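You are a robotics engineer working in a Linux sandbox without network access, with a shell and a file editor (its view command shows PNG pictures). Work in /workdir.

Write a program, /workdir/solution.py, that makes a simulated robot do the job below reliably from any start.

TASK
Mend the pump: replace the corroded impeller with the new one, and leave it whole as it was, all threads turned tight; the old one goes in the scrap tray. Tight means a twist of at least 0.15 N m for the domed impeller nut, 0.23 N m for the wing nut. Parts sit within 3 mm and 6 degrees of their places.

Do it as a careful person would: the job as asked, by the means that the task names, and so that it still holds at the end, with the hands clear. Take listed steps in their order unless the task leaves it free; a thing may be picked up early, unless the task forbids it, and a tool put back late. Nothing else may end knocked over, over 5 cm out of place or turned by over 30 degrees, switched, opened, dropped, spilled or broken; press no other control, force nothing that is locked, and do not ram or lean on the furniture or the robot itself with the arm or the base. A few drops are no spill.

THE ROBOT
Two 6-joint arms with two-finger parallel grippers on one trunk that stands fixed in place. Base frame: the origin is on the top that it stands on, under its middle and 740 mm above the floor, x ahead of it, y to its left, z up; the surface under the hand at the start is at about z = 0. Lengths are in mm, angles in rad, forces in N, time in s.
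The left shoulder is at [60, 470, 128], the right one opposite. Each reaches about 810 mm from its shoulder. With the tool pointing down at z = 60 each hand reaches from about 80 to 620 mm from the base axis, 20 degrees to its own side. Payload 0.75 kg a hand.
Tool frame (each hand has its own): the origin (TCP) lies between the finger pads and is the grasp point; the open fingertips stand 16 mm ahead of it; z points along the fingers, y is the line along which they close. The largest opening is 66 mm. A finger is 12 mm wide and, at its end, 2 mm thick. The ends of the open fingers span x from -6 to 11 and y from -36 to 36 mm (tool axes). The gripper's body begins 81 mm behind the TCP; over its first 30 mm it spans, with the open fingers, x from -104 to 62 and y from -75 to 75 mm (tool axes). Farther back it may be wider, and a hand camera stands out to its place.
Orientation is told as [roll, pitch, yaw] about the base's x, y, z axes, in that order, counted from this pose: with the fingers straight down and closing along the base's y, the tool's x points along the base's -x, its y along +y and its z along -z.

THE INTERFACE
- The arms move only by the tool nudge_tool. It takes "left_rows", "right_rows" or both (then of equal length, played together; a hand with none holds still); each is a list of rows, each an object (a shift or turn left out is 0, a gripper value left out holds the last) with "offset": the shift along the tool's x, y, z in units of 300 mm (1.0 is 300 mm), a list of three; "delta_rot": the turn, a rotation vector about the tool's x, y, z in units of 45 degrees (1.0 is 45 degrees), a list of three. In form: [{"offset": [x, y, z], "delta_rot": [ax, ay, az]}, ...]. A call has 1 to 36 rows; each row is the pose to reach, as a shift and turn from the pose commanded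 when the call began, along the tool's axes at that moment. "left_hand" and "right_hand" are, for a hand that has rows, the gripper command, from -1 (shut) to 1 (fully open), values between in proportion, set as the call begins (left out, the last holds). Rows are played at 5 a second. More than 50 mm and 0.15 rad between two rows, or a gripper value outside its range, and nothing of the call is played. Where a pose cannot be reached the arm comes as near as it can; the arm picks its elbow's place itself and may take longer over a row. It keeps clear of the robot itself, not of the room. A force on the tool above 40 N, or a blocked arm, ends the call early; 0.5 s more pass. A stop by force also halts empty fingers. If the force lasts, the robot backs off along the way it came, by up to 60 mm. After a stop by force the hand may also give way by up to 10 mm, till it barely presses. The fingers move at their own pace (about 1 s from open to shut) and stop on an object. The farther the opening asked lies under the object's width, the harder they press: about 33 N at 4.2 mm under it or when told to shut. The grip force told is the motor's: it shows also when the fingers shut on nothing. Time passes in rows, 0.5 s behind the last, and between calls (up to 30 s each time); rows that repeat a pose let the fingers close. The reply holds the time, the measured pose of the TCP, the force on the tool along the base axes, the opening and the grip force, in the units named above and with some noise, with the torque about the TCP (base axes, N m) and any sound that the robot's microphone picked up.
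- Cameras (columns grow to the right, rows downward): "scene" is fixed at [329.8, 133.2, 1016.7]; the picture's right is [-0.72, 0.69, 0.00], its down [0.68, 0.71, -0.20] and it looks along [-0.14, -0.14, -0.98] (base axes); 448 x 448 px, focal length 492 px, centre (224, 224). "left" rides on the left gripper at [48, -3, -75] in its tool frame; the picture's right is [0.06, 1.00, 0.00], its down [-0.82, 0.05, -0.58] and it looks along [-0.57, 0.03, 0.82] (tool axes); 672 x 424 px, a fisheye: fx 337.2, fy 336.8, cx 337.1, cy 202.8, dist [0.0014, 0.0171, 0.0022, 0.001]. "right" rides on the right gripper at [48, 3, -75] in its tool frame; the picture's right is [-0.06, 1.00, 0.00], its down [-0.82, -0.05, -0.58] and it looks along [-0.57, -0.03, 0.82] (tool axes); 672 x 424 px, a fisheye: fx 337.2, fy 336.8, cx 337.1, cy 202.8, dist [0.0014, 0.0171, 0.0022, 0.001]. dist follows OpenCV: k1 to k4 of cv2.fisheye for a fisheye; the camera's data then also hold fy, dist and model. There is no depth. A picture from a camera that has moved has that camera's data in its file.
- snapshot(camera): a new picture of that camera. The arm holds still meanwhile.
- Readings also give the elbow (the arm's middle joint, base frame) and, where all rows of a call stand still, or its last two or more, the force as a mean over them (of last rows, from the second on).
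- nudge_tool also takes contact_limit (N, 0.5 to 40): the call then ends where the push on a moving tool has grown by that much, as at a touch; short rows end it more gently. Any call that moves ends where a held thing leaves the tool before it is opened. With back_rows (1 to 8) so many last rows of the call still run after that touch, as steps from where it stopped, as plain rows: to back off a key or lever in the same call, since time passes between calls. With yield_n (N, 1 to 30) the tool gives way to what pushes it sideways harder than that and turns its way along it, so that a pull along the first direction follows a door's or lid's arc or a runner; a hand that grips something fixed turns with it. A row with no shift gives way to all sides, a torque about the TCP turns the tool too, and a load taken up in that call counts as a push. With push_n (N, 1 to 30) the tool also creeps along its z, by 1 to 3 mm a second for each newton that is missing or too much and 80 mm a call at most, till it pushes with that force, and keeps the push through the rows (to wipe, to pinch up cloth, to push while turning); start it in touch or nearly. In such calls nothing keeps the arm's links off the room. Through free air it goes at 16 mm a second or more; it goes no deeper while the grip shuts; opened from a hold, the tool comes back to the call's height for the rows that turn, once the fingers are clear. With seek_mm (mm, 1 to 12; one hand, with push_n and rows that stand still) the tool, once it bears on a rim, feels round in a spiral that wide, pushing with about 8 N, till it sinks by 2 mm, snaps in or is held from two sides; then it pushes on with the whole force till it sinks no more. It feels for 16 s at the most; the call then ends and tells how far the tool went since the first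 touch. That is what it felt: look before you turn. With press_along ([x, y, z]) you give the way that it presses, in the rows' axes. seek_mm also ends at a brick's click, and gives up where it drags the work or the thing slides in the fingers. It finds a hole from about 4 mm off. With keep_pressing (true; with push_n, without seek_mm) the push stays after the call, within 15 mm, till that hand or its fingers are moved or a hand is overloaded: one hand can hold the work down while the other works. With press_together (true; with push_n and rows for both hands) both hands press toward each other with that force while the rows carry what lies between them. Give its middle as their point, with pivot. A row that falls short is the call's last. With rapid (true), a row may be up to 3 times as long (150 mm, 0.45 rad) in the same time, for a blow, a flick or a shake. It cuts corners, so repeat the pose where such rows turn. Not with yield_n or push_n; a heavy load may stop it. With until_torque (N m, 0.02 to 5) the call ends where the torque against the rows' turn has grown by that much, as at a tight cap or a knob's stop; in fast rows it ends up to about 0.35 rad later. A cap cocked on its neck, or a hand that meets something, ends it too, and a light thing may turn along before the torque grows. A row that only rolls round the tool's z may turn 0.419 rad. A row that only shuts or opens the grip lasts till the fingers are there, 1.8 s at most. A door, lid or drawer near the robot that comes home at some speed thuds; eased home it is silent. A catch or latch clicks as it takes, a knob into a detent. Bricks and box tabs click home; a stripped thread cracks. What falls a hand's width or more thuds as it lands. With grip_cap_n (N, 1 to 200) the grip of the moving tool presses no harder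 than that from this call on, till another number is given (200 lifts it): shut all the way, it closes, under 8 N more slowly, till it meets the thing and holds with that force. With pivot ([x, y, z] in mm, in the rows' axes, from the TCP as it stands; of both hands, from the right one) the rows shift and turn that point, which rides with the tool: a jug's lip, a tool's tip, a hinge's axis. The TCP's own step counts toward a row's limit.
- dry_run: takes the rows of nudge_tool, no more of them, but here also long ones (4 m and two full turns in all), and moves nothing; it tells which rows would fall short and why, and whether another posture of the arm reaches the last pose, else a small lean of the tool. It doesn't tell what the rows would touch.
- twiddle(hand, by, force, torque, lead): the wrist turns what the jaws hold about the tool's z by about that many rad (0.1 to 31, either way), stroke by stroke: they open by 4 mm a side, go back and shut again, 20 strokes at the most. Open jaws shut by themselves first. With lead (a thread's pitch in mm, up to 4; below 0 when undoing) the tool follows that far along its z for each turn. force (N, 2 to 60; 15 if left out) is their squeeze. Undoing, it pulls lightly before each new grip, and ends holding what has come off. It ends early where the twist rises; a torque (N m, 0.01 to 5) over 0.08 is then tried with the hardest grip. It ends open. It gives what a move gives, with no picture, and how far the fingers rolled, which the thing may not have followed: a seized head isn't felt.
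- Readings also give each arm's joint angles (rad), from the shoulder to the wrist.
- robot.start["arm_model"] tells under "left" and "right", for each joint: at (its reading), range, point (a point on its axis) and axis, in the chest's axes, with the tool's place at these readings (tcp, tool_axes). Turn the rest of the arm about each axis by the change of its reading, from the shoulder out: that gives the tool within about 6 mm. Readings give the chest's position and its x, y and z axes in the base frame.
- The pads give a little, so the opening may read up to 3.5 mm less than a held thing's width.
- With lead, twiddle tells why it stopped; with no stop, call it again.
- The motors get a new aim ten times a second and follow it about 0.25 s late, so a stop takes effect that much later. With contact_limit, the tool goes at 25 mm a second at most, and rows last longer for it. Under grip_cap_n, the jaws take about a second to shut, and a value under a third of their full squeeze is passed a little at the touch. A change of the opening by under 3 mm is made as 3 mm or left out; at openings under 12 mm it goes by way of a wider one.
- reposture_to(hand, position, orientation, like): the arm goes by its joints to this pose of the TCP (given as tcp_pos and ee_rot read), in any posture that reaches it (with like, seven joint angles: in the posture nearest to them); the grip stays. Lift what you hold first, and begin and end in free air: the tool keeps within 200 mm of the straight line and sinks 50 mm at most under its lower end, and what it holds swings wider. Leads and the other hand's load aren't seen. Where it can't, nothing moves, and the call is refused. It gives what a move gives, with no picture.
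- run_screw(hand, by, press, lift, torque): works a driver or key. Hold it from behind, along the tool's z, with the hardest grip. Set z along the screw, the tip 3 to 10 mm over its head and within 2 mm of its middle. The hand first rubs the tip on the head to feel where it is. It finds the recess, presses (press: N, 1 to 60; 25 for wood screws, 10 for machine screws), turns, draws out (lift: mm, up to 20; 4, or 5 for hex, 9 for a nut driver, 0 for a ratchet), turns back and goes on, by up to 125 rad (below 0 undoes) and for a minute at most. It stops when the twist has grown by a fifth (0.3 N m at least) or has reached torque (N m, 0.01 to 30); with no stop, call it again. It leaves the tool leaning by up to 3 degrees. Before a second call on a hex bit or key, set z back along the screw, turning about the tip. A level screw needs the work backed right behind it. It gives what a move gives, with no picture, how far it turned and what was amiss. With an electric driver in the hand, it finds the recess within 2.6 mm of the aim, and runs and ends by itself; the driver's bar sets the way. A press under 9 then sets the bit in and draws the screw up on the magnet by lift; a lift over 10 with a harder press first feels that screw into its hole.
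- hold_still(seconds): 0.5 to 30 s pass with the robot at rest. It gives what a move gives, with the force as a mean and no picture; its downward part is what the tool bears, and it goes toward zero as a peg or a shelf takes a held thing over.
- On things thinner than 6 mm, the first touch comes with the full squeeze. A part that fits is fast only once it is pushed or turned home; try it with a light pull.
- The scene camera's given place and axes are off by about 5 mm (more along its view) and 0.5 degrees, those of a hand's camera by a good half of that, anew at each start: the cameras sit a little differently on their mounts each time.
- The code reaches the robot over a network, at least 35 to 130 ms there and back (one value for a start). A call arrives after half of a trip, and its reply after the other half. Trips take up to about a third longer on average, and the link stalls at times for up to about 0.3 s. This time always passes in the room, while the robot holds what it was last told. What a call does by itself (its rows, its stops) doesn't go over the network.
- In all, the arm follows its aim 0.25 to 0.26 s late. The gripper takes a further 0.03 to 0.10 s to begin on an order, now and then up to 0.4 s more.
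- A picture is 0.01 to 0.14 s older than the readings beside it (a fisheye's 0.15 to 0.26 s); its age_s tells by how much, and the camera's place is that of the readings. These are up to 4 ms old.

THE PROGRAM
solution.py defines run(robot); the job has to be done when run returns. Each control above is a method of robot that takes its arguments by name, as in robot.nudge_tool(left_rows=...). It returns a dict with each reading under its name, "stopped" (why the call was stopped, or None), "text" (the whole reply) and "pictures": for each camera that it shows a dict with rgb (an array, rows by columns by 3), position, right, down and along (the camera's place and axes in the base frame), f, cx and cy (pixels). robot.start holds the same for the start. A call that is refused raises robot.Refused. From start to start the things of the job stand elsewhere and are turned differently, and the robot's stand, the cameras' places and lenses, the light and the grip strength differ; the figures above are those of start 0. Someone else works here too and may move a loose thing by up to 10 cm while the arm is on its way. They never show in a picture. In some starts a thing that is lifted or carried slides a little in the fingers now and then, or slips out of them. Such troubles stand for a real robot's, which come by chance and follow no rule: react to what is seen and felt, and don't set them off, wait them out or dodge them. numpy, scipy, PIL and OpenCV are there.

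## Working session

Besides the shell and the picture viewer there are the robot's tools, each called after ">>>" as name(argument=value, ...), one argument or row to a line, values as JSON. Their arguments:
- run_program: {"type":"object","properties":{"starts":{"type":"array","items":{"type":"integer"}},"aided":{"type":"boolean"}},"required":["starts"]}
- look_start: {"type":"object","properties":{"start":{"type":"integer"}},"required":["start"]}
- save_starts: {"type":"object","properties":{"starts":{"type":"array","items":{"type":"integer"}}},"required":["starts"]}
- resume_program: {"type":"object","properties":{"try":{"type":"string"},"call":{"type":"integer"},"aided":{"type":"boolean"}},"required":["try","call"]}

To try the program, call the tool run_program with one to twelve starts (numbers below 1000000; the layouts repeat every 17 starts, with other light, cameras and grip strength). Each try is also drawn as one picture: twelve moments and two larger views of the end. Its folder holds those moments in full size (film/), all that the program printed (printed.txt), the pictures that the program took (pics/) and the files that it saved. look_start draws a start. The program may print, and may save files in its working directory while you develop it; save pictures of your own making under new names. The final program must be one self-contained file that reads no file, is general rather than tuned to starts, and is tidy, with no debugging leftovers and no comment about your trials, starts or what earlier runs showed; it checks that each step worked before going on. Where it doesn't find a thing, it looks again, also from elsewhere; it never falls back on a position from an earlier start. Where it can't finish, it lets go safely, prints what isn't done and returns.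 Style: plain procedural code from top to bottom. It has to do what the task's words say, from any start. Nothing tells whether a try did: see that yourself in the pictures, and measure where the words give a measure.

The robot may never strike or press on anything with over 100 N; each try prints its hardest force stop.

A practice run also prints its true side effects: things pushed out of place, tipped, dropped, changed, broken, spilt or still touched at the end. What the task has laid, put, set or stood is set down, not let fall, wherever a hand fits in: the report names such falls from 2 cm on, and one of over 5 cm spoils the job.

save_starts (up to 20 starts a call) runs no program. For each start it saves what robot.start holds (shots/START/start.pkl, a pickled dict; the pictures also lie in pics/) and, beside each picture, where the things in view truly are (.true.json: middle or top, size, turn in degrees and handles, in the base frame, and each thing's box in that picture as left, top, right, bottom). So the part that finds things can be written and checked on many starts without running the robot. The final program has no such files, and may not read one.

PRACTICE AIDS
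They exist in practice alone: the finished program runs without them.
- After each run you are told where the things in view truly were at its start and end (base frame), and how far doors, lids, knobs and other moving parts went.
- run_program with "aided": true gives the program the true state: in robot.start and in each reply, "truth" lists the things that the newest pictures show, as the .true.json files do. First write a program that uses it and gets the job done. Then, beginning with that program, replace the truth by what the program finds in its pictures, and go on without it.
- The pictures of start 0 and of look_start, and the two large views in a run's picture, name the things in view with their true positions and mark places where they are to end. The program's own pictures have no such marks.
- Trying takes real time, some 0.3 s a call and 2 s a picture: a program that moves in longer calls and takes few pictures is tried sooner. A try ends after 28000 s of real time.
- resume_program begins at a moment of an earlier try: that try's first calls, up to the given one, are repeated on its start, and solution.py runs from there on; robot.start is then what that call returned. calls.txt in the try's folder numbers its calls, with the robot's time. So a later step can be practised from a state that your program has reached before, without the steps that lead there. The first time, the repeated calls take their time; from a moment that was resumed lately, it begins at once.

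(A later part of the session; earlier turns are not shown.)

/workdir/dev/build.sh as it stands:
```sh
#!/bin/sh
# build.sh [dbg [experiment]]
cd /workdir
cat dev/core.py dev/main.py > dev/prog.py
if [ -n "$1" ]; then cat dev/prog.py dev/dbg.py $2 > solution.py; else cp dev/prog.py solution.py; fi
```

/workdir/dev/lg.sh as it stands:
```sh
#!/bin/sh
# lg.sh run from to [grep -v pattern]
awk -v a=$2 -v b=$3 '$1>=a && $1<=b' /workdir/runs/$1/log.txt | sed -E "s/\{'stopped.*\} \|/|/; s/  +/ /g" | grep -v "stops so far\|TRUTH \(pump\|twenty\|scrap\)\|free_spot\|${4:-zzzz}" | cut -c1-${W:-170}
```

```bash
cd /workdir/dev; W=150 ./lg.sh 066_start341 384 600 "fit \|stroke\|shut_on\|trim\|free_spot\|hover\|travel\|release\|press" | head -150
```

```text
 389 766.6 TRUTH domed impeller nut (192.0, 266.0, 55.0, 82.0, 0)
 389 768.6 - target_now domed nut None => [160.8 72.2 127. ] yaw -89.2 lean 0.0 
 389 768.6 - sweep domed nut => 3.67 
 390 768.6 TRUTH domed impeller nut (177.0, 69.0, 155.0, 126.0, 0)
 391 773.1 TRUTH domed impeller nut (177.0, 69.0, 155.0, 126.0, 1)
 392 773.1 TRUTH domed impeller nut (180.0, 70.0, 140.0, 127.0, 0)
 393 775.3 TRUTH domed impeller nut (312.0, 23.0, 10.0, 105.0, 90)
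 394 779.0 ======== step 7 screw_on domed nut cpu 15
 394 779.0 > hunt domed nut
 397 783.2 - newcomers domed nut => [[308. 23.9 10. ]] 
 397 783.2 > inspect domed nut
 399 788.9 - see_loose pic399 domed nut => True 
 399 788.9 - plan domed nut left None => [None, inf] 
 399 788.9 - plan domed nut left [190. 270. 0.] False => [ns, 33.38] 
 399 788.9 - plan domed nut right [ 130. -120. 0.] False => [ns, 33.20] 
 399 788.9 > take domed nut left ns
 401 795.6 - see_loose pic401 domed nut => True 
 403 798.1 - see_loose pic403 domed nut => True 
 407 801.9 TRUTH domed impeller nut (313.0, 22.0, 10.0, 103.0, 90)
 409 803.5 TRUTH domed impeller nut (298.0, 20.0, 48.0, 103.0, 90)
 409 805.6 - target_now domed nut None => None 
 409 805.6 > put_aside domed nut [left]
 409 805.6 - target_now domed nut [190. 270. 0.] => [198.7 265. 10.1] yaw -120.0 lean 90.0 
 410 805.6 TRUTH domed impeller nut (205.0, 237.0, 103.0, -105.0, 97)
 411 814.5 TRUTH domed impeller nut (195.0, 264.0, 73.0, -122.0, 91)
 412 816.7 > set_down domed nut [198.7 265. 10.1] yaw -120.0 lean 90.0
 413 816.7 TRUTH domed impeller nut (193.0, 268.0, 26.0, -120.0, 90)
 415 818.8 TRUTH domed impeller nut (193.0, 267.0, 15.0, -120.0, 90)
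 416 820.6 TRUTH domed impeller nut (192.0, 267.0, 10.0, -120.0, 90)
 417 822.0 TRUTH domed impeller nut (192.0, 266.0, 10.0, -120.0, 90)
 419 824.4 TRUTH domed impeller nut (192.0, 266.0, 10.0, -121.0, 90)
 421 827.8 - see_loose pic421 domed nut => True 
 421 827.8 - plan domed nut left None => [None, inf] 
 421 827.8 - plan domed nut left [190. 270. 0.] False => [ns, 12.97] 
 421 827.8 - plan domed nut right [ 130. -120. 0.] False => [None, inf] 
 421 827.8 > take domed nut left ns
 423 840.2 - see_loose pic423 domed nut => True 
 425 842.9 - see_loose pic425 domed nut => True 
 431 849.0 TRUTH domed impeller nut (193.0, 266.0, 10.0, -121.0, 90)
 432 850.6 TRUTH domed impeller nut (193.0, 266.0, 11.0, -121.0, 90)
 433 850.6 TRUTH domed impeller nut (176.0, 275.0, 53.0, -121.0, 91)
 433 852.7 - target_now domed nut None => None 
 433 852.7 > put_aside domed nut [left]
 433 852.7 - target_now domed nut [190. 270. 0.] => [192.1 273.8 4.3] yaw -30.3 lean 25.8 
 434 852.7 TRUTH domed impeller nut (190.0, 268.0, 71.0, 11.0, 26)
 435 858.3 > set_down domed nut [192.1 273.8 4.3] yaw -30.3 lean 25.8
 436 858.3 TRUTH domed impeller nut (243.0, 307.0, 10.0, -57.0, 90)
 436 858.3 TRUTH wing nut (240.0, 337.0, 11.0, 61.0, 0)
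 436 858.3 !! stopped in row 4 (left hand): the held thing left the tool; the commanded pose is now the measured one ['stopped in row 4 (left hand): t
 436 859.8 PRINT Mishap: the domed nut has slipped out of the fingers.
 436 859.8 > back_off
 437 859.8 TRUTH domed impeller nut (243.0, 306.0, 10.0, -57.0, 90)
 438 864.6 > hunt domed nut
 441 869.9 - newcomers domed nut => [[238.7 314.9 10. ]] 
 441 869.9 > inspect domed nut
 443 874.6 - see_loose pic443 domed nut => True 
 443 874.6 - plan domed nut left None => [None, inf] 
 443 874.6 - plan domed nut left [190. 270. 0.] False => [None, inf] 
 443 874.6 - plan domed nut right [ 130. -120. 0.] False => [None, inf] 
 443 874.6 - plan domed nut left [190. 270. 0.] True => [ns, 40.82] 
 443 874.6 - plan domed nut right [ 130. -120. 0.] True => [None, inf] 
 443 874.6 > take domed nut left ns
 445 887.1 - see_loose pic445 domed nut => True 
 447 892.9 - see_loose pic447 domed nut => True 
 452 897.8 TRUTH domed impeller nut (242.0, 306.0, 10.0, -58.0, 90)
 454 899.4 TRUTH domed impeller nut (243.0, 298.0, 56.0, -58.0, 90)
 454 901.5 - target_now domed nut None => None 
 454 901.5 > put_aside domed nut [left]
 454 901.5 - target_now domed nut [190. 270. 0.] => [195. 278.7 10.1] yaw -30.0 lean 90.0 
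 455 901.5 TRUTH domed impeller nut (190.0, 269.0, 71.0, -32.0, 90)
 456 904.2 > set_down domed nut [195. 278.7 10.1] yaw -30.0 lean 90.0
 457 904.2 TRUTH domed impeller nut (191.0, 268.0, 21.0, -32.0, 90)
 459 906.5 TRUTH domed impeller nut (191.0, 269.0, 13.0, -32.0, 90)
 460 908.2 TRUTH domed impeller nut (191.0, 268.0, 10.0, -33.0, 90)
 461 909.6 TRUTH domed impeller nut (192.0, 267.0, 10.0, -37.0, 90)
 462 911.0 TRUTH domed impeller nut (192.0, 267.0, 10.0, -38.0, 90)
 465 915.4 - see_loose pic465 domed nut => True 
 465 915.4 - plan domed nut left None => [None, inf] 
 465 915.4 - plan domed nut left [190. 270. 0.] False => [ns, 11.19] 
 465 915.4 - plan domed nut right [ 130. -120. 0.] False => [None, inf] 
 465 915.4 > take domed nut left ns
 467 923.3 - see_loose pic467 domed nut => True 
 469 925.6 - see_loose pic469 domed nut => False 
 469 925.6 PRINT Mishap: the domed nut is not where it was.
 469 925.6 > back_off
 471 930.2 > hunt domed nut
 474 935.2 - newcomers domed nut => [[188.6 269.4 10. ]] 
 474 935.2 > inspect domed nut
 476 940.0 - see_loose pic476 domed nut => True 
 476 940.0 - plan domed nut left None => [None, inf] 
 476 940.0 - plan domed nut left [190. 270. 0.] False => [ns, 12.54] 
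 476 940.0 - plan domed nut right [ 130. -120. 0.] False => [None, inf] 
 476 940.0 > take domed nut left ns
 478 947.5 - see_loose pic478 domed nut => True 
 480 950.0 - see_loose pic480 domed nut => True 
 488 957.4 TRUTH domed impeller nut (182.0, 255.0, 53.0, -38.0, 90)
 488 959.5 - target_now domed nut None => None 
 488 959.5 > put_aside domed nut [left]
 488 959.5 - target_now domed nut [190. 270. 0.] => [190. 274.3 4.3] yaw 0.1 lean 25.8 
 489 959.5 TRUTH domed impeller nut (192.0, 270.0, 72.0, 6.0, 26)
 490 963.7 > set_down domed nut [190. 274.3 4.3] yaw 0.1 lean 25.8
 491 963.7 TRUTH domed impeller nut (190.0, 268.0, 25.0, 6.0, 26)
 492 965.9 TRUTH domed impeller nut (190.0, 267.0, 24.0, 6.0, 26)
 493 965.9 TRUTH domed impeller nut (190.0, 264.0, 15.0, 6.0, 26)
 494 967.5 TRUTH domed impeller nut (190.0, 262.0, 13.0, 6.0, 25)
 495 969.0 TRUTH domed impeller nut (191.0, 261.0, 13.0, 6.0, 24)
 496 970.3 TRUTH domed impeller nut (192.0, 260.0, 13.0, 6.0, 24)
 497 971.3 TRUTH domed impeller nut (192.0, 265.0, 10.0, 7.0, 0)
 499 974.8 - see_loose pic499 domed nut => True 
 499 974.8 - plan domed nut left None => [ns, 1.08] 
 499 974.8 > take domed nut left ns
 501 980.6 - see_loose pic501 domed nut => True 
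 503 983.3 - see_loose pic503 domed nut => True 
 505 985.1 TRUTH domed impeller nut (193.0, 265.0, 10.0, 7.0, 0)
 507 986.8 TRUTH domed impeller nut (193.0, 265.0, 56.0, 7.0, 0)
 507 988.9 - target_now domed nut None => [160.8 72.2 127. ] yaw -59.2 lean 0.0 
 507 988.9 - sweep domed nut => 3.67 
 507 988.9 > line_up domed nut <lambda> 142.00
 508 988.9 TRUTH domed impeller nut (157.0, 69.0, 159.0, 51.0, 1)
 510 993.6 TRUTH domed impeller nut (160.0, 70.0, 152.0, 51.0, 0)
 512 995.1 TRUTH domed impeller nut (160.0, 70.0, 151.0, 52.0, 0)
 512 996.5 < line_up => None [ 0.1 0.1 14.2] yaw 134.6 lean 1.0
 513 996.5 TRUTH domed impeller nut (160.0, 70.0, 144.0, 52.0, 0)
 515 999.7 TRUTH domed impeller nut (160.0, 70.0, 143.0, -127.0, 0)
 518 1006.5 - comes_away left => False | l [161. 72.4 153.5] yaw -149.4 lean 0.7 q6 -1.32 F [0.3, -0.5, 2.0] T [0.28, 0.06, 0.01] w 18.8 g 32.9
 518 1006.5 > run_down domed nut 3.67 0.40 0.12
 525 1015.3 TRUTH domed impeller nut (160.0, 70.0, 143.0, 54.0, 0)
 532 1026.5 TRUTH domed impeller nut (160.0, 70.0, 142.0, -125.0, 0)
 535 1033.9 TRUTH domed impeller nut (160.0, 70.0, 141.0, 56.0, 0)
 536 1036.3 TRUTH domed impeller nut (160.0, 70.0, 141.0, 55.0, 0)
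 538 1041.1 TRUTH domed impeller nut (160.0, 70.0, 141.0, -124.0, 0)
 539 1043.5 TRUTH domed impeller nut (160.0, 70.0, 141.0, -125.0, 0)
 541 1048.3 TRUTH domed impeller nut (160.0, 70.0, 140.0, 56.0, 0)
 542 1050.8 TRUTH domed impeller nut (160.0, 70.0, 140.0, 55.0, 0)
 548 1059.6 TRUTH domed impeller nut (160.0, 70.0, 140.0, -124.0, 0)
 551 1067.2 TRUTH domed impeller nut (160.0, 70.0, 139.0, 56.0, 0)
 556 1076.4 TRUTH domed impeller nut (160.0, 70.0, 138.0, -124.0, 0)
 559 1083.6 TRUTH domed impeller nut (160.0, 70.0, 138.0, 55.0, 0)
 561 1089.6 TRUTH domed impeller nut (160.0, 70.0, 138.0, 56.0, 0)
 562 1091.2 TRUTH domed impeller nut (160.0, 70.0, 137.0, -124.0, 0)
 563 1093.6 TRUTH domed impeller nut (160.0, 70.0, 137.0, -125.0, 0)
 568 1101.4 TRUTH domed impeller nut (160.0, 70.0, 137.0, 85.0, 0)
 569 1103.4 TRUTH domed impeller nut (160.0, 70.0, 136.0, 62.0, 0)
 570 1104.4 TRUTH domed impeller nut (160.0, 70.0, 136.0, 56.0, 0)
 573 1110.1 TRUTH new impeller (160.0, 70.0, 117.0, -92.0, 0)
 573 1110.1 TRUTH domed impeller nut (160.0, 70.0, 136.0, 41.0, 0)
 573 1111.3 > tighten_dome domed nut 3.67 0.04
 580 1120.5 TRUTH domed impeller nut (160.0, 70.0, 136.0, 40.0, 0)
 589 1132.5 - back_on_pump pic589 domed nut => True 
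```

```bash
cd /workdir/dev; ./build.sh dbg; cp core.py core_067.py; cp main.py main_067.py
```

```text
(no output)
```

>>> run_program(
  starts=[348,349,350,351,352,353,354,355,356,357,358,359],
  aided=true,
)

```text
start 348: the program ran to its end; ended at 1237 s after 677 calls; force stops 0; side effects: none; picture: runs/067_start348/film.png
truly, at the start (base frame, mm): new impeller middle [190.0, -77.0, 10.0], turned 130.0 degrees; blue pump casing middle [172.0, 70.0, 125.0], turned -90.0 degrees; domed impeller nut middle [160.0, 70.0, 136.0], turned -90.0 degrees; wing nut middle [160.0, 128.0, 138.0], turned -90.0 degrees; wing nut middle [160.0, 12.0, 138.0], turned -90.0 degrees; corroded impeller middle [160.0, 70.0, 117.0], turned -90.0 degrees; scrap top [104.0, -259.0, 4.0], turned 108.0 degrees; pump leaflet middle [405.0, 79.0, 133.0], turned -109.0 degrees; scrap tray middle [104.0, -259.0, 16.0], turned 108.0 degrees; twenty tooth gear middle [400.0, 350.0, 10.0], turned -82.0 degrees
truly, at the end (base frame, mm): blue pump casing middle [172.0, 70.0, 125.0], turned -90.0 degrees; domed impeller nut middle [160.0, 70.0, 136.0], turned 83.0 degrees; wing nut middle [160.0, 128.0, 138.0], turned 9.0 degrees; wing nut middle [160.0, 12.0, 138.0], turned -158.0 degrees; corroded impeller middle [108.0, -259.0, 14.0], turned -121.0 degrees; scrap top [104.0, -259.0, 4.0], turned 108.0 degrees; twenty tooth gear middle [400.0, 350.0, 10.0], turned -82.0 degrees; scrap tray middle [104.0, -259.0, 16.0], turned 108.0 degrees; pump leaflet middle [405.0, 79.0, 133.0], turned -109.0 degrees
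[355] Mishap: the domed nut is not where it was.
[677] The pump is mended.
end t 1237.3 calls 677 cpu 74

start 349: the program ran to its end; ended at 1452 s after 764 calls; force stops 0; side effects: none; picture: runs/067_start349/film.png
truly, at the start (base frame, mm): new impeller middle [295.0, -5.0, 10.0], turned 155.0 degrees; blue pump casing middle [128.0, -70.0, 125.0], turned 90.0 degrees; domed impeller nut middle [140.0, -70.0, 136.0], turned 90.0 degrees; wing nut middle [140.0, -128.0, 138.0], turned 90.0 degrees; wing nut middle [140.0, -12.0, 138.0], turned 90.0 degrees; scrap top [112.0, 166.0, 4.0], turned 59.0 degrees; scrap tray middle [112.0, 166.0, 16.0], turned 59.0 degrees
truly, at the end (base frame, mm): new impeller middle [140.0, -70.0, 117.0], turned 87.0 degrees; blue pump casing middle [129.0, -70.0, 125.0], turned 90.0 degrees; domed impeller nut middle [140.0, -70.0, 136.0], turned -111.0 degrees; wing nut middle [140.0, -128.0, 138.0], turned -65.0 degrees; wing nut middle [140.0, -12.0, 138.0], turned -40.0 degrees; corroded impeller middle [116.0, 164.0, 14.0], turned 124.0 degrees; scrap top [113.0, 165.0, 4.0], turned 59.0 degrees; scrap tray middle [113.0, 165.0, 16.0], turned 59.0 degrees
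[114] Mishap: the wing nut has slipped out of the fingers.
[490] Mishap: the fingers closed to 7.4 mm instead of 33.
[499] Mishap: the wing nut lies otherwise than it seemed.
[522] Mishap: the wing nut hangs by its wings.
[542] Mishap: stopped in row 4 (right hand): the held thing left the tool; the commanded pose is now the measured one.
[764] The pump is mended.
end t 1451.9 calls 764 cpu 117

start 350: the program ran to its end; ended at 1268 s after 668 calls; force stops 0; side effects: none; picture: runs/067_start350/film.png
truly, at the start (base frame, mm): new impeller middle [119.0, 232.0, 10.0], turned 122.0 degrees; blue pump casing middle [172.0, 70.0, 125.0], turned -90.0 degrees; domed impeller nut middle [160.0, 70.0, 136.0], turned -90.0 degrees; wing nut middle [160.0, 128.0, 138.0], turned -90.0 degrees; wing nut middle [160.0, 12.0, 138.0], turned -90.0 degrees; corroded impeller middle [160.0, 70.0, 117.0], turned -90.0 degrees; scrap top [84.0, -279.0, 4.0], turned -77.0 degrees; pump leaflet middle [460.0, 41.0, 133.0], turned -86.0 degrees; twenty tooth gear middle [400.0, 350.0, 10.0], turned -82.0 degrees
truly, at the end (base frame, mm): blue pump casing middle [171.0, 69.0, 125.0], turned -90.0 degrees; domed impeller nut middle [160.0, 70.0, 136.0], turned -78.0 degrees; wing nut middle [160.0, 128.0, 138.0], turned 5.0 degrees; wing nut middle [160.0, 12.0, 138.0], turned -176.0 degrees; corroded impeller middle [83.0, -278.0, 14.0], turned -149.0 degrees; scrap top [84.0, -279.0, 4.0], turned -77.0 degrees; twenty tooth gear middle [400.0, 350.0, 10.0], turned -82.0 degrees; scrap tray middle [84.0, -279.0, 16.0], turned -77.0 degrees
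[322] Mishap: the new impeller lies otherwise than it seemed.
[328] Mishap: the new impeller lies otherwise than it seemed.
[367] Mishap: the domed nut lies otherwise than it seemed.
[488] Mishap: the wing nut is not where it was.
[668] The pump is mended.
end t 1267.5 calls 668 cpu 87

start 351: the program ran to its end; ended at 907 s after 411 calls; force stops 0; side effects: pm impeller old on the floor; pm impeller old was dropped, not set down; picture: runs/067_start351/film.png
truly, at the start (base frame, mm): new impeller middle [279.0, 10.0, 10.0], turned -32.0 degrees; blue pump casing middle [128.0, -20.0, 125.0], turned 90.0 degrees; domed impeller nut middle [140.0, -20.0, 136.0], turned 90.0 degrees; wing nut middle [140.0, -78.0, 138.0], turned 90.0 degrees; wing nut middle [140.0, 38.0, 138.0], turned 90.0 degrees; corroded impeller middle [140.0, -20.0, 117.0], turned 90.0 degrees; scrap top [170.0, 187.0, 4.0], turned 66.0 degrees; scrap tray middle [170.0, 187.0, 16.0], turned 66.0 degrees
truly, at the end (base frame, mm): shaft seal middle [141.0, -20.0, 103.0], turned 90.0 degrees; new impeller middle [279.0, 10.0, 10.0], turned -32.0 degrees; blue pump casing middle [55.0, -199.0, 29.0], turned 90.0 degrees; domed impeller nut middle [177.0, -218.0, 10.0], turned 126.0 degrees; wing nut middle [286.0, -107.0, 11.0], turned -91.0 degrees; wing nut middle [245.0, -179.0, 11.0], turned -91.0 degrees; corroded impeller middle [493.0, -33.0, -730.0], turned 119.0 degrees; scrap top [170.0, 187.0, 4.0], turned 66.0 degrees; scrap tray middle [170.0, 187.0, 16.0], turned 66.0 degrees
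[313] Mishap: the corroded impeller has slipped out of the fingers.
[321] Mishap: the corroded impeller is not where it was.
[330] Mishap: the corroded impeller is not where it was.
[341] Mishap: the corroded impeller is not where it was.
[351] Mishap: the corroded impeller is not where it was.
[359] Mishap: the corroded impeller is not where it was.
[367] Mishap: the corroded impeller is not where it was.
[376] Mishap: the corroded impeller is not where it was.
[385] Mishap: the corroded impeller is not where it was.
[393] Mishap: the corroded impeller is not where it was.
[401] Mishap: the corroded impeller is not where it was.
[409] Mishap: the corroded impeller is not where it was.
[409] Stopped: it went wrong too often. Not done: put the corroded impeller in the scrap tray; fit the new impeller; screw the domed nut on; put the casing back; screw a wing nut on; screw a wing nut on.
end t 906.8 calls 411 cpu 113

start 352: the program ran to its end; ended at 1260 s after 723 calls; force stops 0; side effects: none; picture: runs/067_start352/film.png
truly, at the start (base frame, mm): new impeller middle [282.0, 258.0, 10.0], turned 14.0 degrees; blue pump casing middle [128.0, -20.0, 125.0], turned 90.0 degrees; domed impeller nut middle [140.0, -20.0, 136.0], turned 90.0 degrees; wing nut middle [140.0, -78.0, 138.0], turned 90.0 degrees; wing nut middle [140.0, 38.0, 138.0], turned 90.0 degrees; corroded impeller middle [140.0, -20.0, 117.0], turned 90.0 degrees; scrap top [115.0, 173.0, 4.0], turned 130.0 degrees; scrap tray middle [115.0, 173.0, 16.0], turned 130.0 degrees
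truly, at the end (base frame, mm): new impeller middle [140.0, -20.0, 117.0], turned 89.0 degrees; blue pump casing middle [129.0, -20.0, 125.0], turned 90.0 degrees; domed impeller nut middle [140.0, -20.0, 136.0], turned 99.0 degrees; wing nut middle [140.0, -78.0, 138.0], turned -69.0 degrees; wing nut middle [140.0, 38.0, 138.0], turned -70.0 degrees; corroded impeller middle [120.0, 160.0, 14.0], turned 88.0 degrees; scrap top [115.0, 173.0, 4.0], turned 130.0 degrees; scrap tray middle [115.0, 173.0, 16.0], turned 130.0 degrees
[723] The pump is mended.
end t 1259.7 calls 723 cpu 71

start 353: the program ran to its end; ended at 1166 s after 650 calls; force stops 0; side effects: none; picture: runs/067_start353/film.png
truly, at the start (base frame, mm): new impeller middle [174.0, 224.0, 10.0], turned 54.0 degrees; blue pump casing middle [172.0, 70.0, 125.0], turned -90.0 degrees; domed impeller nut middle [160.0, 70.0, 136.0], turned -90.0 degrees; wing nut middle [160.0, 128.0, 138.0], turned -90.0 degrees; wing nut middle [160.0, 12.0, 138.0], turned -90.0 degrees; corroded impeller middle [160.0, 70.0, 117.0], turned -90.0 degrees; scrap top [167.0, -306.0, 4.0], turned -62.0 degrees; pump leaflet middle [430.0, 74.0, 133.0], turned -106.0 degrees; twenty tooth gear middle [400.0, 350.0, 10.0], turned -82.0 degrees; scrap tray middle [167.0, -306.0, 16.0], turned -62.0 degrees
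truly, at the end (base frame, mm): blue pump casing middle [172.0, 70.0, 125.0], turned -90.0 degrees; domed impeller nut middle [160.0, 70.0, 136.0], turned -34.0 degrees; wing nut middle [160.0, 128.0, 138.0], turned 6.0 degrees; wing nut middle [160.0, 12.0, 138.0], turned 21.0 degrees; corroded impeller middle [169.0, -309.0, 14.0], turned -151.0 degrees; scrap top [167.0, -306.0, 4.0], turned -62.0 degrees; twenty tooth gear middle [400.0, 350.0, 10.0], turned -82.0 degrees; scrap tray middle [167.0, -306.0, 16.0], turned -62.0 degrees; pump leaflet middle [430.0, 74.0, 133.0], turned -106.0 degrees
[650] The pump is mended.
end t 1165.7 calls 650 cpu 72

start 354: the program ran to its end; ended at 1252 s after 695 calls; force stops 0; side effects: none; picture: runs/067_start354/film.png
truly, at the start (base frame, mm): new impeller middle [77.0, -154.0, 10.0], turned -30.0 degrees; blue pump casing middle [172.0, -30.0, 125.0], turned -90.0 degrees; domed impeller nut middle [160.0, -30.0, 136.0], turned -90.0 degrees; wing nut middle [160.0, 28.0, 138.0], turned -90.0 degrees; wing nut middle [160.0, -88.0, 138.0], turned -90.0 degrees; scrap top [138.0, -304.0, 4.0], turned -110.0 degrees; scrap tray middle [138.0, -304.0, 16.0], turned -110.0 degrees; twenty tooth gear middle [400.0, 250.0, 10.0], turned -82.0 degrees
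truly, at the end (base frame, mm): new impeller middle [160.0, -30.0, 117.0], turned -90.0 degrees; blue pump casing middle [172.0, -29.0, 125.0], turned -90.0 degrees; domed impeller nut middle [160.0, -30.0, 136.0], turned -42.0 degrees; wing nut middle [160.0, 28.0, 138.0], turned -32.0 degrees; wing nut middle [160.0, -88.0, 138.0], turned 112.0 degrees; corroded impeller middle [135.0, -310.0, 14.0], turned -32.0 degrees; scrap top [138.0, -304.0, 4.0], turned -110.0 degrees; twenty tooth gear middle [400.0, 250.0, 10.0], turned -82.0 degrees; scrap tray middle [138.0, -304.0, 16.0], turned -110.0 degrees; pump leaflet middle [476.0, -115.0, 133.0], turned -79.0 degrees
[695] The pump is mended.
end t 1251.7 calls 695 cpu 68

start 355: the program ran to its end; ended at 1291 s after 675 calls; force stops 0; side effects: none; picture: runs/067_start355/film.png
truly, at the start (base frame, mm): new impeller middle [197.0, -77.0, 10.0], turned 7.0 degrees; blue pump casing middle [172.0, 70.0, 125.0], turned -90.0 degrees; domed impeller nut middle [160.0, 70.0, 136.0], turned -90.0 degrees; wing nut middle [160.0, 128.0, 138.0], turned -90.0 degrees; wing nut middle [160.0, 12.0, 138.0], turned -90.0 degrees; scrap top [50.0, -182.0, 4.0], turned -29.0 degrees; pump leaflet middle [410.0, -13.0, 133.0], turned -80.0 degrees; twenty tooth gear middle [400.0, 350.0, 10.0], turned -82.0 degrees; scrap tray middle [50.0, -182.0, 16.0], turned -29.0 degrees
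truly, at the end (base frame, mm): blue pump casing middle [171.0, 71.0, 125.0], turned -90.0 degrees; domed impeller nut middle [160.0, 70.0, 136.0], turned -51.0 degrees; wing nut middle [160.0, 128.0, 138.0], turned -24.0 degrees; wing nut middle [160.0, 12.0, 138.0], turned -144.0 degrees; corroded impeller middle [48.0, -175.0, 14.0], turned -120.0 degrees; scrap top [50.0, -182.0, 4.0], turned -29.0 degrees; twenty tooth gear middle [400.0, 350.0, 10.0], turned -82.0 degrees
[354] Mishap: the domed nut lies otherwise than it seemed.
[675] The pump is mended.
end t 1291.0 calls 675 cpu 76

start 356: the program ran to its end; ended at 1296 s after 706 calls; force stops 0; side effects: none; picture: runs/067_start356/film.png
truly, at the start (base frame, mm): new impeller middle [162.0, 134.0, 10.0], turned 163.0 degrees; blue pump casing middle [78.0, -70.0, 125.0], turned 90.0 degrees; domed impeller nut middle [90.0, -70.0, 136.0], turned 90.0 degrees; wing nut middle [90.0, -128.0, 138.0], turned 90.0 degrees; wing nut middle [90.0, -12.0, 138.0], turned 90.0 degrees; scrap top [11.0, 268.0, 4.0], turned 83.0 degrees; scrap tray middle [11.0, 268.0, 16.0], turned 83.0 degrees
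truly, at the end (base frame, mm): new impeller middle [90.0, -70.0, 117.0], turned 89.0 degrees; blue pump casing middle [78.0, -70.0, 125.0], turned 90.0 degrees; domed impeller nut middle [90.0, -70.0, 136.0], turned 107.0 degrees; wing nut middle [90.0, -128.0, 138.0], turned 117.0 degrees; wing nut middle [90.0, -12.0, 138.0], turned 112.0 degrees; corroded impeller middle [11.0, 271.0, 14.0], turned 2.0 degrees; scrap top [11.0, 267.0, 4.0], turned 83.0 degrees; scrap tray middle [11.0, 267.0, 16.0], turned 83.0 degrees
[448] Mishap: the casing has slipped out of the fingers.
[466] Mishap: the casing has slipped out of the fingers.
[482] Mishap: the casing has slipped out of the fingers.
[706] The pump is mended.
end t 1296.3 calls 706 cpu 83

start 357: the program ran to its end; ended at 1233 s after 689 calls; force stops 0; side effects: none; picture: runs/067_start357/film.png
truly, at the start (base frame, mm): new impeller middle [273.0, -111.0, 10.0], turned -17.0 degrees; blue pump casing middle [128.0, -70.0, 125.0], turned 90.0 degrees; domed impeller nut middle [140.0, -70.0, 136.0], turned 90.0 degrees; wing nut middle [140.0, -128.0, 138.0], turned 90.0 degrees; wing nut middle [140.0, -12.0, 138.0], turned 90.0 degrees; scrap top [191.0, 166.0, 4.0], turned 168.0 degrees; scrap tray middle [191.0, 166.0, 16.0], turned 168.0 degrees
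truly, at the end (base frame, mm): shaft seal middle [140.0, -70.0, 103.0], turned 89.0 degrees; new impeller middle [140.0, -70.0, 117.0], turned 89.0 degrees; blue pump casing middle [128.0, -69.0, 125.0], turned 90.0 degrees; domed impeller nut middle [140.0, -70.0, 136.0], turned -128.0 degrees; wing nut middle [140.0, -128.0, 138.0], turned -82.0 degrees; wing nut middle [140.0, -12.0, 138.0], turned -72.0 degrees; corroded impeller middle [194.0, 164.0, 14.0], turned 59.0 degrees; scrap top [191.0, 166.0, 4.0], turned 168.0 degrees; scrap tray middle [191.0, 166.0, 16.0], turned 168.0 degrees
[689] The pump is mended.
end t 1233.0 calls 689 cpu 68

start 358: the program ran to its end; ended at 1211 s after 680 calls; force stops 0; side effects: none; picture: runs/067_start358/film.png
truly, at the start (base frame, mm): new impeller middle [209.0, -68.0, 10.0], turned 82.0 degrees; blue pump casing middle [171.0, 70.0, 125.0], turned -90.0 degrees; domed impeller nut middle [160.0, 70.0, 136.0], turned -90.0 degrees; wing nut middle [160.0, 128.0, 138.0], turned -90.0 degrees; wing nut middle [160.0, 12.0, 138.0], turned -90.0 degrees; corroded impeller middle [160.0, 70.0, 117.0], turned -90.0 degrees; scrap top [262.0, -269.0, 4.0], turned -115.0 degrees; pump leaflet middle [464.0, 76.0, 133.0], turned -100.0 degrees; scrap tray middle [262.0, -269.0, 16.0], turned -115.0 degrees; twenty tooth gear middle [400.0, 350.0, 10.0], turned -82.0 degrees
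truly, at the end (base frame, mm): blue pump casing middle [172.0, 70.0, 125.0], turned -90.0 degrees; domed impeller nut middle [160.0, 70.0, 136.0], turned 22.0 degrees; wing nut middle [160.0, 128.0, 138.0], turned 42.0 degrees; wing nut middle [160.0, 12.0, 138.0], turned -159.0 degrees; corroded impeller middle [265.0, -272.0, 14.0], turned 179.0 degrees; scrap top [262.0, -269.0, 4.0], turned -115.0 degrees; twenty tooth gear middle [400.0, 350.0, 10.0], turned -82.0 degrees; scrap tray middle [262.0, -269.0, 16.0], turned -115.0 degrees; pump leaflet middle [464.0, 76.0, 133.0], turned -100.0 degrees
[680] The pump is mended.
end t 1210.7 calls 680 cpu 70

start 359: the program ran to its end; ended at 1200 s after 664 calls; force stops 0; side effects: none; picture: runs/067_start359/film.png
truly, at the start (base frame, mm): new impeller middle [239.0, 283.0, 10.0], turned 107.0 degrees; blue pump casing middle [128.0, -20.0, 125.0], turned 90.0 degrees; domed impeller nut middle [140.0, -20.0, 136.0], turned 90.0 degrees; wing nut middle [140.0, -78.0, 138.0], turned 90.0 degrees; wing nut middle [140.0, 38.0, 138.0], turned 90.0 degrees; corroded impeller middle [140.0, -20.0, 117.0], turned 90.0 degrees; scrap top [67.0, 224.0, 4.0], turned 106.0 degrees; scrap tray middle [67.0, 224.0, 16.0], turned 106.0 degrees
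truly, at the end (base frame, mm): new impeller middle [140.0, -20.0, 117.0], turned 89.0 degrees; blue pump casing middle [128.0, -19.0, 125.0], turned 90.0 degrees; domed impeller nut middle [140.0, -20.0, 136.0], turned -157.0 degrees; wing nut middle [140.0, -78.0, 138.0], turned 113.0 degrees; wing nut middle [140.0, 38.0, 138.0], turned -55.0 degrees; corroded impeller middle [70.0, 223.0, 14.0], turned 62.0 degrees; scrap top [67.0, 223.0, 4.0], turned 106.0 degrees; scrap tray middle [67.0, 223.0, 16.0], turned 106.0 degrees
[664] The pump is mended.
end t 1200.0 calls 664 cpu 72
```

```bash
cd /workdir/dev; W=200 ./lg.sh 067_start351 295 345 "stroke\|free_spot" | head -120
```

```text
 296 566.0 TRUTH domed impeller nut (177.0, -218.0, 10.0, 126.0, 0)
 298 569.1 fit WING_NUT pic298 score 0.67 n 101 [ 250.6 -179.5 0.3] yaw -89.9 lean 0.8 off [-0.1 -0.7 1.7 -0.7 -0.2 0.6]
 298 569.1 fit WING_NUT pic298 score 0.73 n 118 [ 290.8 -108. 1.2] yaw -90.9 lean 0.4 off [-1.4 -0.9 1.9 0.4 0.1 0.1]
 298 569.1 fit IMPELLER pic298 score 0.00 n 0 [288.2 4.9 1.3] yaw -32.2 lean 0.0 off [ 0. -0. 0. 0. -0. -0.]
 298 569.1 fit DOMED_NUT pic298 score 0.59 n 120 [ 182.4 -219.1 1.2] yaw 120.1 lean 0.1 off [-0.5 -0.8 0.8 -0. 0.1 -0. ]
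 298 569.1 - see_loose pic298 domed nut => True 
 299 570.4 - travel left [310.1 399.5 320. ] yaw -0.0 lean 0.0 => None | l [310.8 399.7 320.2] yaw -0.1 lean 0.4 q6 0.27 F [1.4, 0.0, 0.5] T [-0.02, -0.01, -0.01] w 66.1 g 0.1
 300 577.6 - travel right [ 309.9 -399.5 320. ] yaw -0.0 lean 0.0 => None | r [ 308.4 -402.4 315.5] yaw 0.2 lean 1.3 q6 0.19 F [-0.6, 0.4, -1.2] T [-0.01, 0.0, 0.04] w 34.8 g 0.1
 301 577.6 ======== step 5 scrap corroded impeller cpu 36
 301 577.6 - plan corroded impeller left [176.9 187.7 4. ] => [ns, 1.31] 
 301 577.6 > take corroded impeller left ns
 302 583.1 - travel left [141.7 -15.8 171.1] yaw -60.1 lean 11.5 42 => None | l [137.2 -18. 171.2] yaw -60.3 lean 11.8 q6 0.42 F [-0.5, -1.2, 1.6] T [0.05, 0.01, -0.02] w 42.0 g 0.0
 303 583.1 fit pump pic303 score 0.61 n 315 [143. -21.5 2. ] yaw 89.4 lean 0.2 off [ 0.3 2.2 2. -0.2 0.1 -0.5]
 304 584.8 - travel left [144.9 -19.3 153.5] yaw -60.3 lean 11.5 42 => None | l [146. -19.5 154. ] yaw -60.3 lean 11.6 q6 0.40 F [0.2, 0.5, 1.3] T [0.05, -0.01, 0.0] w 42.0 g 0.0
 305 584.8 fit pump pic305 score 0.63 n 283 [146.5 -21.9 0.2] yaw 89.3 lean 0.3 off [ 0. 0.4 0.2 -0.3 0. -0.4]
 309 589.6 - trim left [146.5 -22. 137.8] yaw -60.3 lean 11.5 1.00 => None | miss [-0.3 -0.4 1.3 -0. -0.4 -0.1]
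 310 591.2 - shut_on left 22.30 2.50 => None l [146.1 -22.4 136.4] yaw -60.4 lean 11.4 q6 0.40 F [-0.9, -1.2, 1.6] T [0.06, 0.01, 0.02] w 22.0 g 32.1
 311 591.2 fit IMPELLER pic311 score 0.52 n 239 [146. -21.8 107.5] yaw 88.1 lean 0.8 off [-0.6 0.4 0.6 -0.9 0.2 -1.6]
 311 591.2 fit IMPELLER pic311 score 0.53 n 240 [146. -21.8 107.7] yaw 88.0 lean 1.3 off 
 312 591.2 TRUTH corroded impeller (140.0, -19.0, 144.0, 90.0, 1)
 312 594.6 - target_now corroded impeller [176.9 187.7 4. ] => [176.9 187.7 4. ] yaw 120.0 lean 0.0 
 312 594.6 > hover corroded impeller [176.9 187.7 4. ] yaw 120.0 lean 0.0 110
 313 594.6 TRUTH corroded impeller (445.0, -19.0, -173.0, -24.0, 29)
 313 594.6 !! stopped in row 7 (left hand): the held thing left the tool; the commanded pose is now the measured one ['stopped in row 7 (left hand): the held thing left the tool; the commanded pose is
 313 596.8 PRINT Mishap: the corroded impeller has slipped out of the fingers.
 313 596.8 > back_off
 313 596.8 > hunt corroded impeller
 314 596.8 TRUTH corroded impeller (493.0, -33.0, -730.0, 119.0, 180)
 314 596.8 !! None ['heard: thud']
 314 600.0 - travel left [310.1 399.5 320. ] yaw -0.0 lean 0.0 => None | l [307.2 400.7 318.3] yaw -0.1 lean 1.2 q6 0.27 F [-1.3, 0.3, -1.2] T [-0.03, -0.05, 0.0] w 0.0 g 23.0
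 315 601.0 - travel right [ 309.9 -399.5 320. ] yaw -0.0 lean 0.0 => None | r [ 306.6 -400.7 321. ] yaw 0.0 lean 0.4 q6 0.20 F [0.7, -0.7, -0.7] T [0.01, 0.02, 0.04] w 34.8 g 0.0
 316 601.0 TRUTH shaft seal (141.0, -20.0, 103.0, 90.0, 0)
 316 601.0 - newcomers corroded impeller => [[150.5 -26.1 120. ]] 
 316 601.0 > inspect corroded impeller
 317 605.6 - travel right [150.5 -26.1 178. ] yaw 30.0 lean 0.0 42 => None | r [142.6 -21. 173.7] yaw 30.4 lean 1.3 q6 0.80 F [0.8, 0.2, 0.7] T [-0.04, 0.01, -0.01] w 41.8 g 0.0
 318 605.6 fit WING_NUT pic318 score 0.73 n 190 [ 252.3 -182.8 -0.7] yaw -90.7 lean 0.4 off [ 3.1 0.9 0.7 0.4 -0.2 -0.3]
 318 605.6 fit WING_NUT pic318 score 0.98 n 21 [ 293.1 -109.9 0.2] yaw -91.0 lean 0.0 off [0.4 1.4 0.9 0. 0. 0. ]
 318 605.6 fit DOMED_NUT pic318 score 0.64 n 100 [ 182.7 -220.2 1.2] yaw 120.1 lean 0.2 off [-1.1 0.4 0. -0. 0.2 0. ]
 318 605.6 fit IMPELLER pic318 score 0.57 n 338 [286. 6.7 -0.4] yaw -30.4 lean 0.3 off [-2.8 0.3 -1.7 0.3 -0.1 1.8]
 318 605.6 fit IMPELLER pic318 score 0.24 n 343 [137.4 -25.5 111.2] yaw -2.5 lean 0.9 off [-13. 0.7 1.2 -0.5 0.8 -2.5]
 318 605.6 fit IMPELLER pic318 score 0.29 n 345 [137.6 -25.5 107.5] yaw 42.8 lean 0.8 off 
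 318 605.6 fit IMPELLER pic318 score 0.60 n 149 [135.6 -26. 132.1] yaw 44.1 lean 1.3 off 
 318 605.6 fit IMPELLER pic318 score 0.64 n 144 [132.4 -27.8 131.6] yaw 16.7 lean 35.2 off 
 318 605.6 fit IMPELLER pic318 score 0.62 n 146 [132.7 -27.7 131.2] yaw 66.6 lean 34.5 off 
 318 605.6 fit IMPELLER pic318 score 0.63 n 148 [135.7 -25.6 133. ] yaw 16.8 lean 4.6 off 
 318 605.6 fit IMPELLER pic318 score 0.69 n 149 [136.9 -25.9 130.9] yaw 14.1 lean 1.6 off 
 318 605.6 - see_loose pic318 corroded impeller => True 
 318 605.6 - plan corroded impeller left [176.9 187.7 4. ] => [ns, 59.06] 
 318 605.6 > take corroded impeller left ns
 319 614.6 - travel right [ 309.9 -399.5 320. ] yaw -0.0 lean 0.0 => None | r [ 306.9 -402.8 319.8] yaw 0.5 lean 1.5 q6 0.18 F [-1.3, 0.5, -1.9] T [0.0, -0.04, -0.05] w 41.8 g 0.1
 320 620.0 - travel left [143.7 -19.4 188.7] yaw -135.9 lean 11.5 66 => None | l [138.8 -23.2 186.6] yaw -136.2 lean 9.9 q6 -1.02 F [-0.7, 2.5, -1.0] T [-0.05, -0.03, 0.01] w 66.1 g 0.1
 321 620.0 fit WING_NUT pic321 score 0.76 n 187 [ 252.8 -181.2 -0.3] yaw -90.4 lean 0.4 off [ 1.6 1.3 1.1 0.4 -0.2 0.1]
 321 620.0 fit WING_NUT pic321 score 0.80 n 54 [ 294. -108.4 -0.1] yaw -91.9 lean 0.0 off [-1.1 2.3 0.6 0. -0. -0.8]
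 321 620.0 fit DOMED_NUT pic321 score 0.73 n 82 [ 184. -219.3 0. ] yaw 120.1 lean 0.3 off [-1. -1.2 -1.2 0.1 0.3 0. ]
 321 620.0 fit IMPELLER pic321 score 0.00 n 0 [288.2 4.9 1.3] yaw -32.2 lean 0.0 off [ 0. -0. -0. -0. 0. 0.]
 321 620.0 fit IMPELLER pic321 score 0.19 n 152 [134.8 -18.4 129.1] yaw 13.1 lean 0.3 off [-0. 7.9 1.7 -0.2 0.2 1. ]
 321 620.0 - see_loose pic321 corroded impeller => False 
 321 620.0 PRINT Mishap: the corroded impeller is not where it was.
 321 620.0 > back_off
 321 620.0 > hunt corroded impeller
 322 625.8 - travel left [310.1 399.5 320. ] yaw -0.0 lean 0.0 => None | l [306.8 400.9 319.4] yaw -0.4 lean 1.3 q6 0.27 F [-1.0, -0.1, -2.2] T [-0.01, -0.03, -0.01] w 66.1 g 0.1
 323 626.7 - travel right [ 309.9 -399.5 320. ] yaw -0.0 lean 0.0 => None | r [ 310.2 -400.3 320.8] yaw -0.3 lean 0.5 q6 0.21 F [-1.2, -0.9, -1.5] T [0.01, -0.01, 0.05] w 41.8 g 0.1
 324 626.7 - newcomers corroded impeller => [[150.6 -26.1 120. ]] 
 324 626.7 > inspect corroded impeller
 325 631.2 - travel right [150.6 -26.1 178. ] yaw -30.0 lean 0.0 42 => None | r [142.8 -22.4 175.3] yaw -29.8 lean 1.3 q6 1.85 F [-0.1, -1.1, 0.6] T [0.03, 0.0, 0.0] w 41.8 g 0.1
 326 631.2 fit WING_NUT pic326 score 0.63 n 124 [ 250.8 -183.3 -0.3] yaw -90.2 lean 0.2 off [ 3.6 -0.7 1.1 0.2 -0.1 0.3]
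 326 631.2 fit WING_NUT pic326 score 0.66 n 193 [ 292.8 -111.2 -1.9] yaw -91.0 lean 0.4 off [ 1.7 1.1 -1.2 0.4 -0.2 0. ]
 326 631.2 fit DOMED_NUT pic326 score 0.00 n 0 [ 182.4 -219.1 1.2] yaw 120.1 lean 0.0 off [ 0. -0. 0. 0. -0. 0.]
 326 631.2 fit IMPELLER pic326 score 0.00 n 0 [288.2 4.9 1.3] yaw -32.2 lean 0.0 off [ 0. -0. -0. -0. -0. -0.]
 326 631.2 fit IMPELLER pic326 score 0.20 n 344 [144. -29.4 108.3] yaw 1.9 lean 0.5 off [-6.6 -3.4 -1.7 0.5 -0.3 1.8]
 326 631.2 fit IMPELLER pic326 score 0.25 n 347 [139. -17.8 106.7] yaw 45.2 lean 0.1 off 
 326 631.2 fit IMPELLER pic326 score 0.65 n 147 [137.1 -17.1 129.5] yaw 5.3 lean 0.7 off 
 326 631.2 fit IMPELLER pic326 score 0.68 n 145 [134.6 -15.5 128.3] yaw 42.1 lean 33.6 off 
 326 631.2 fit IMPELLER pic326 score 0.68 n 145 [134.5 -15.4 128.7] yaw 1.2 lean 34.4 off 
 326 631.2 fit IMPELLER pic326 score 0.69 n 144 [134.5 -15.4 128.7] yaw 2.9 lean 34.6 off 
 326 631.2 fit IMPELLER pic326 score 0.68 n 145 [134.5 -15.4 128.7] yaw 0.1 lean 34.5 off 
 326 631.2 - see_loose pic326 corroded impeller => True 
 326 631.2 - plan corroded impeller left [176.9 187.7 4. ] => [ns, 60.81] 
 326 631.2 > take corroded impeller left ns
 327 639.7 - travel right [ 309.9 -399.5 320. ] yaw -0.0 lean 0.0 => None | r [ 309. -402.7 321.6] yaw 0.3 lean 1.2 q6 0.18 F [-1.7, 0.0, -1.5] T [0.01, -0.01, -0.06] w 41.8 g 0.0
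 329 648.9 - travel left [111.1 -4.9 181.4] yaw 128.9 lean 24.3 66 => None | l [107.7 -7.4 176.8] yaw 128.8 lean 25.3 q6 -2.35 F [-0.7, 2.4, -0.5] T [-0.04, 0.02, -0.01] w 66.1 g 0.1
 330 648.9 fit WING_NUT pic330 score 0.00 n 0 [ 251.4 -179.6 -1.5] yaw -90.5 lean 0.0 off [ 0. -0. 0. 0. -0. -0.]
 330 648.9 fit WING_NUT pic330 score 0.00 n 0 [ 291.7 -109.4 -0.7] yaw -91.1 lean 0.0 off [ 0. 0. -0. 0. 0. 0.]
 330 648.9 fit DOMED_NUT pic330 score 0.00 n 0 [ 182.4 -219.1 1.2] yaw 120.1 lean 0.0 off [ 0. 0. 0. 0. -0. 0.]
 330 648.9 fit IMPELLER pic330 score 0.60 n 317 [287.4 8. 0.8] yaw -30.1 lean 0.7 off [-2.3 2.1 -0.5 0.7 -0.2 2.1]
 330 648.9 fit IMPELLER pic330 score 0.40 n 148 [138.2 -24.7 127.6] yaw -0.0 lean 33.8 off [-1.2 -8.3 5.4 -0.6 0.4 0.4]
 330 648.9 - see_loose pic330 corroded impeller => False 
 330 648.9 PRINT Mishap: the corroded impeller is not where it was.
 330 648.9 > back_off
 330 648.9 > hunt corroded impeller
 332 658.8 - travel left [310.1 399.5 320. ] yaw -0.0 lean 0.0 => None | l [309. 398.4 322.4] yaw -0.4 lean 1.5 q6 0.27 F [-1.7, 0.4, -1.4] T [-0.03, -0.01, 0.01] w 66.1 g 0.1
 333 659.8 - travel right [ 309.9 -399.5 320. ] yaw -0.0 lean 0.0 => None | r [ 310.4 -400.3 320.2] yaw -0.1 lean 0.2 q6 0.20 F [0.0, -0.4, 1.2] T [0.04, 0.0, 0.06] w 41.8 g 0.0
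 334 659.8 - newcomers corroded impeller => [[150.5 -26.1 120. ]] 
 334 659.8 > inspect corroded impeller
 335 664.2 - travel right [150.5 -26.1 178. ] yaw -30.0 lean 0.0 42 => None | r [141.6 -23.4 176.4] yaw -29.6 lean 1.4 q6 1.85 F [0.8, -0.8, -0.3] T [0.03, -0.01, -0.01] w 41.8 g 0.1
 336 664.2 fit WING_NUT pic336 score 0.60 n 134 [ 251.2 -182.4 -0.8] yaw -89.6 lean 0.3 off [ 2.7 -0.2 0.7 0.3 0. 0.9]
 336 664.2 fit WING_NUT pic336 score 0.66 n 193 [ 293.1 -110.3 -1.9] yaw -89.2 lean 0.5 off [ 0.8 1.4 -1.2 0.4 -0.3 1.8]
 336 664.2 fit DOMED_NUT pic336 score 0.00 n 0 [ 182.4 -219.1 1.2] yaw 120.1 lean 0.0 off [ 0. 0. 0. 0. -0. -0.]
 336 664.2 fit IMPELLER pic336 score 0.00 n 0 [288.2 4.9 1.3] yaw -32.2 lean 0.0 off [ 0. -0. 0. -0. -0. -0.]
 336 664.2 fit IMPELLER pic336 score 0.19 n 346 [146. -28.2 108.4] yaw -0.3 lean 0.3 off [-4.5 -2.1 -1.6 0.2 0.2 -0.3]
 336 664.2 fit IMPELLER pic336 score 0.26 n 333 [133.8 -12.2 99.7] yaw 22.8 lean 0.6 off 
 336 664.2 fit IMPELLER pic336 score 0.63 n 146 [136.9 -16.5 130.3] yaw 39.7 lean 0.4 off 
 336 664.2 fit IMPELLER pic336 score 0.65 n 147 [136.7 -16.5 130.4] yaw -2.3 lean 1.1 off 
 336 664.2 fit IMPELLER pic336 score 0.67 n 145 [136.7 -16.5 130.4] yaw -6.5 lean 1.1 off 
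 336 664.2 fit IMPELLER pic336 score 0.66 n 146 [136.7 -16.5 130.4] yaw -6.2 lean 1.3 off 
 336 664.2 fit IMPELLER pic336 score 0.65 n 146 [136.7 -16.5 130.5] yaw -6.3 lean 1.3 off 
 336 664.2 - see_loose pic336 corroded impeller => True 
 336 664.2 - plan corroded impeller left [176.9 187.7 4. ] => [ns, 58.96] 
 336 664.2 > take corroded impeller left ns
 337 672.4 - travel right [ 309.9 -399.5 320. ] yaw -0.0 lean 0.0 => None | r [ 307.1 -403.8 320.4] yaw 0.1 lean 1.5 q6 0.18 F [-1.9, 0.4, -1.7] T [0.0, -0.04, -0.04] w 41.8 g 0.0
 338 676.2 - travel left [132.4 -7.9 188.2] yaw -62.3 lean 11.5 66 => None | l [131.6 -8.3 184.9] yaw -62.5 lean 11.5 q6 0.39 F [-0.6, 2.5, 0.1] T [0.02, 0.0, 0.05] w 66.1 g 0.1
 339 676.2 fit WING_NUT pic339 score 0.64 n 187 [ 252.9 -182.4 -0. ] yaw -90.9 lean 0.6 off [ 2.8 1.4 1.4 0.6 0.2 -0.4]
 339 676.2 fit WING_NUT pic339 score 0.67 n 193 [ 294.5 -109.8 -0.2] yaw -91.4 lean 0.4 off [ 0.3 2.8 0.5 0.4 0. -0.3]
 339 676.2 fit DOMED_NUT pic339 score 0.47 n 110 [ 183.2 -220.4 0.8] yaw 120.1 lean 0.3 off [-1.5 0. -0.4 -0.2 0.2 0. ]
 339 676.2 fit IMPELLER pic339 score 0.58 n 342 [286.5 7.2 -0.1] yaw -29.0 lean 0.6 off [-2.7 1.2 -1.4 -0.5 -0.3 3.2]
 339 676.2 fit IMPELLER pic339 score 0.64 n 154 [136.5 -8.5 129.7] yaw -1.9 lean 0.4 off [ 0.7 7.9 0.7 0.1 -0.4 -0.4]
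 339 676.2 - see_loose pic339 corroded impeller => True 
 340 678.1 - travel left [135.2 -5.9 154.2] yaw -61.9 lean 11.5 66 => None | l [135.2 -6.7 154.8] yaw -61.9 lean 11.4 q6 0.39 F [0.1, -2.3, -0.1] T [0.04, -0.02, -0.01] w 66.1 g 0.1
 341 678.1 fit WING_NUT pic341 score 0.64 n 183 [ 252.7 -182.8 0.2] yaw -90.3 lean 0.5 off [3.2 1.2 1.6 0.5 0.1 0.2]
 341 678.1 fit WING_NUT pic341 score 0.64 n 189 [ 294.6 -110.1 0. ] yaw -91.4 lean 0.4 off [ 0.6 2.9 0.7 0.4 0. -0.3]
```

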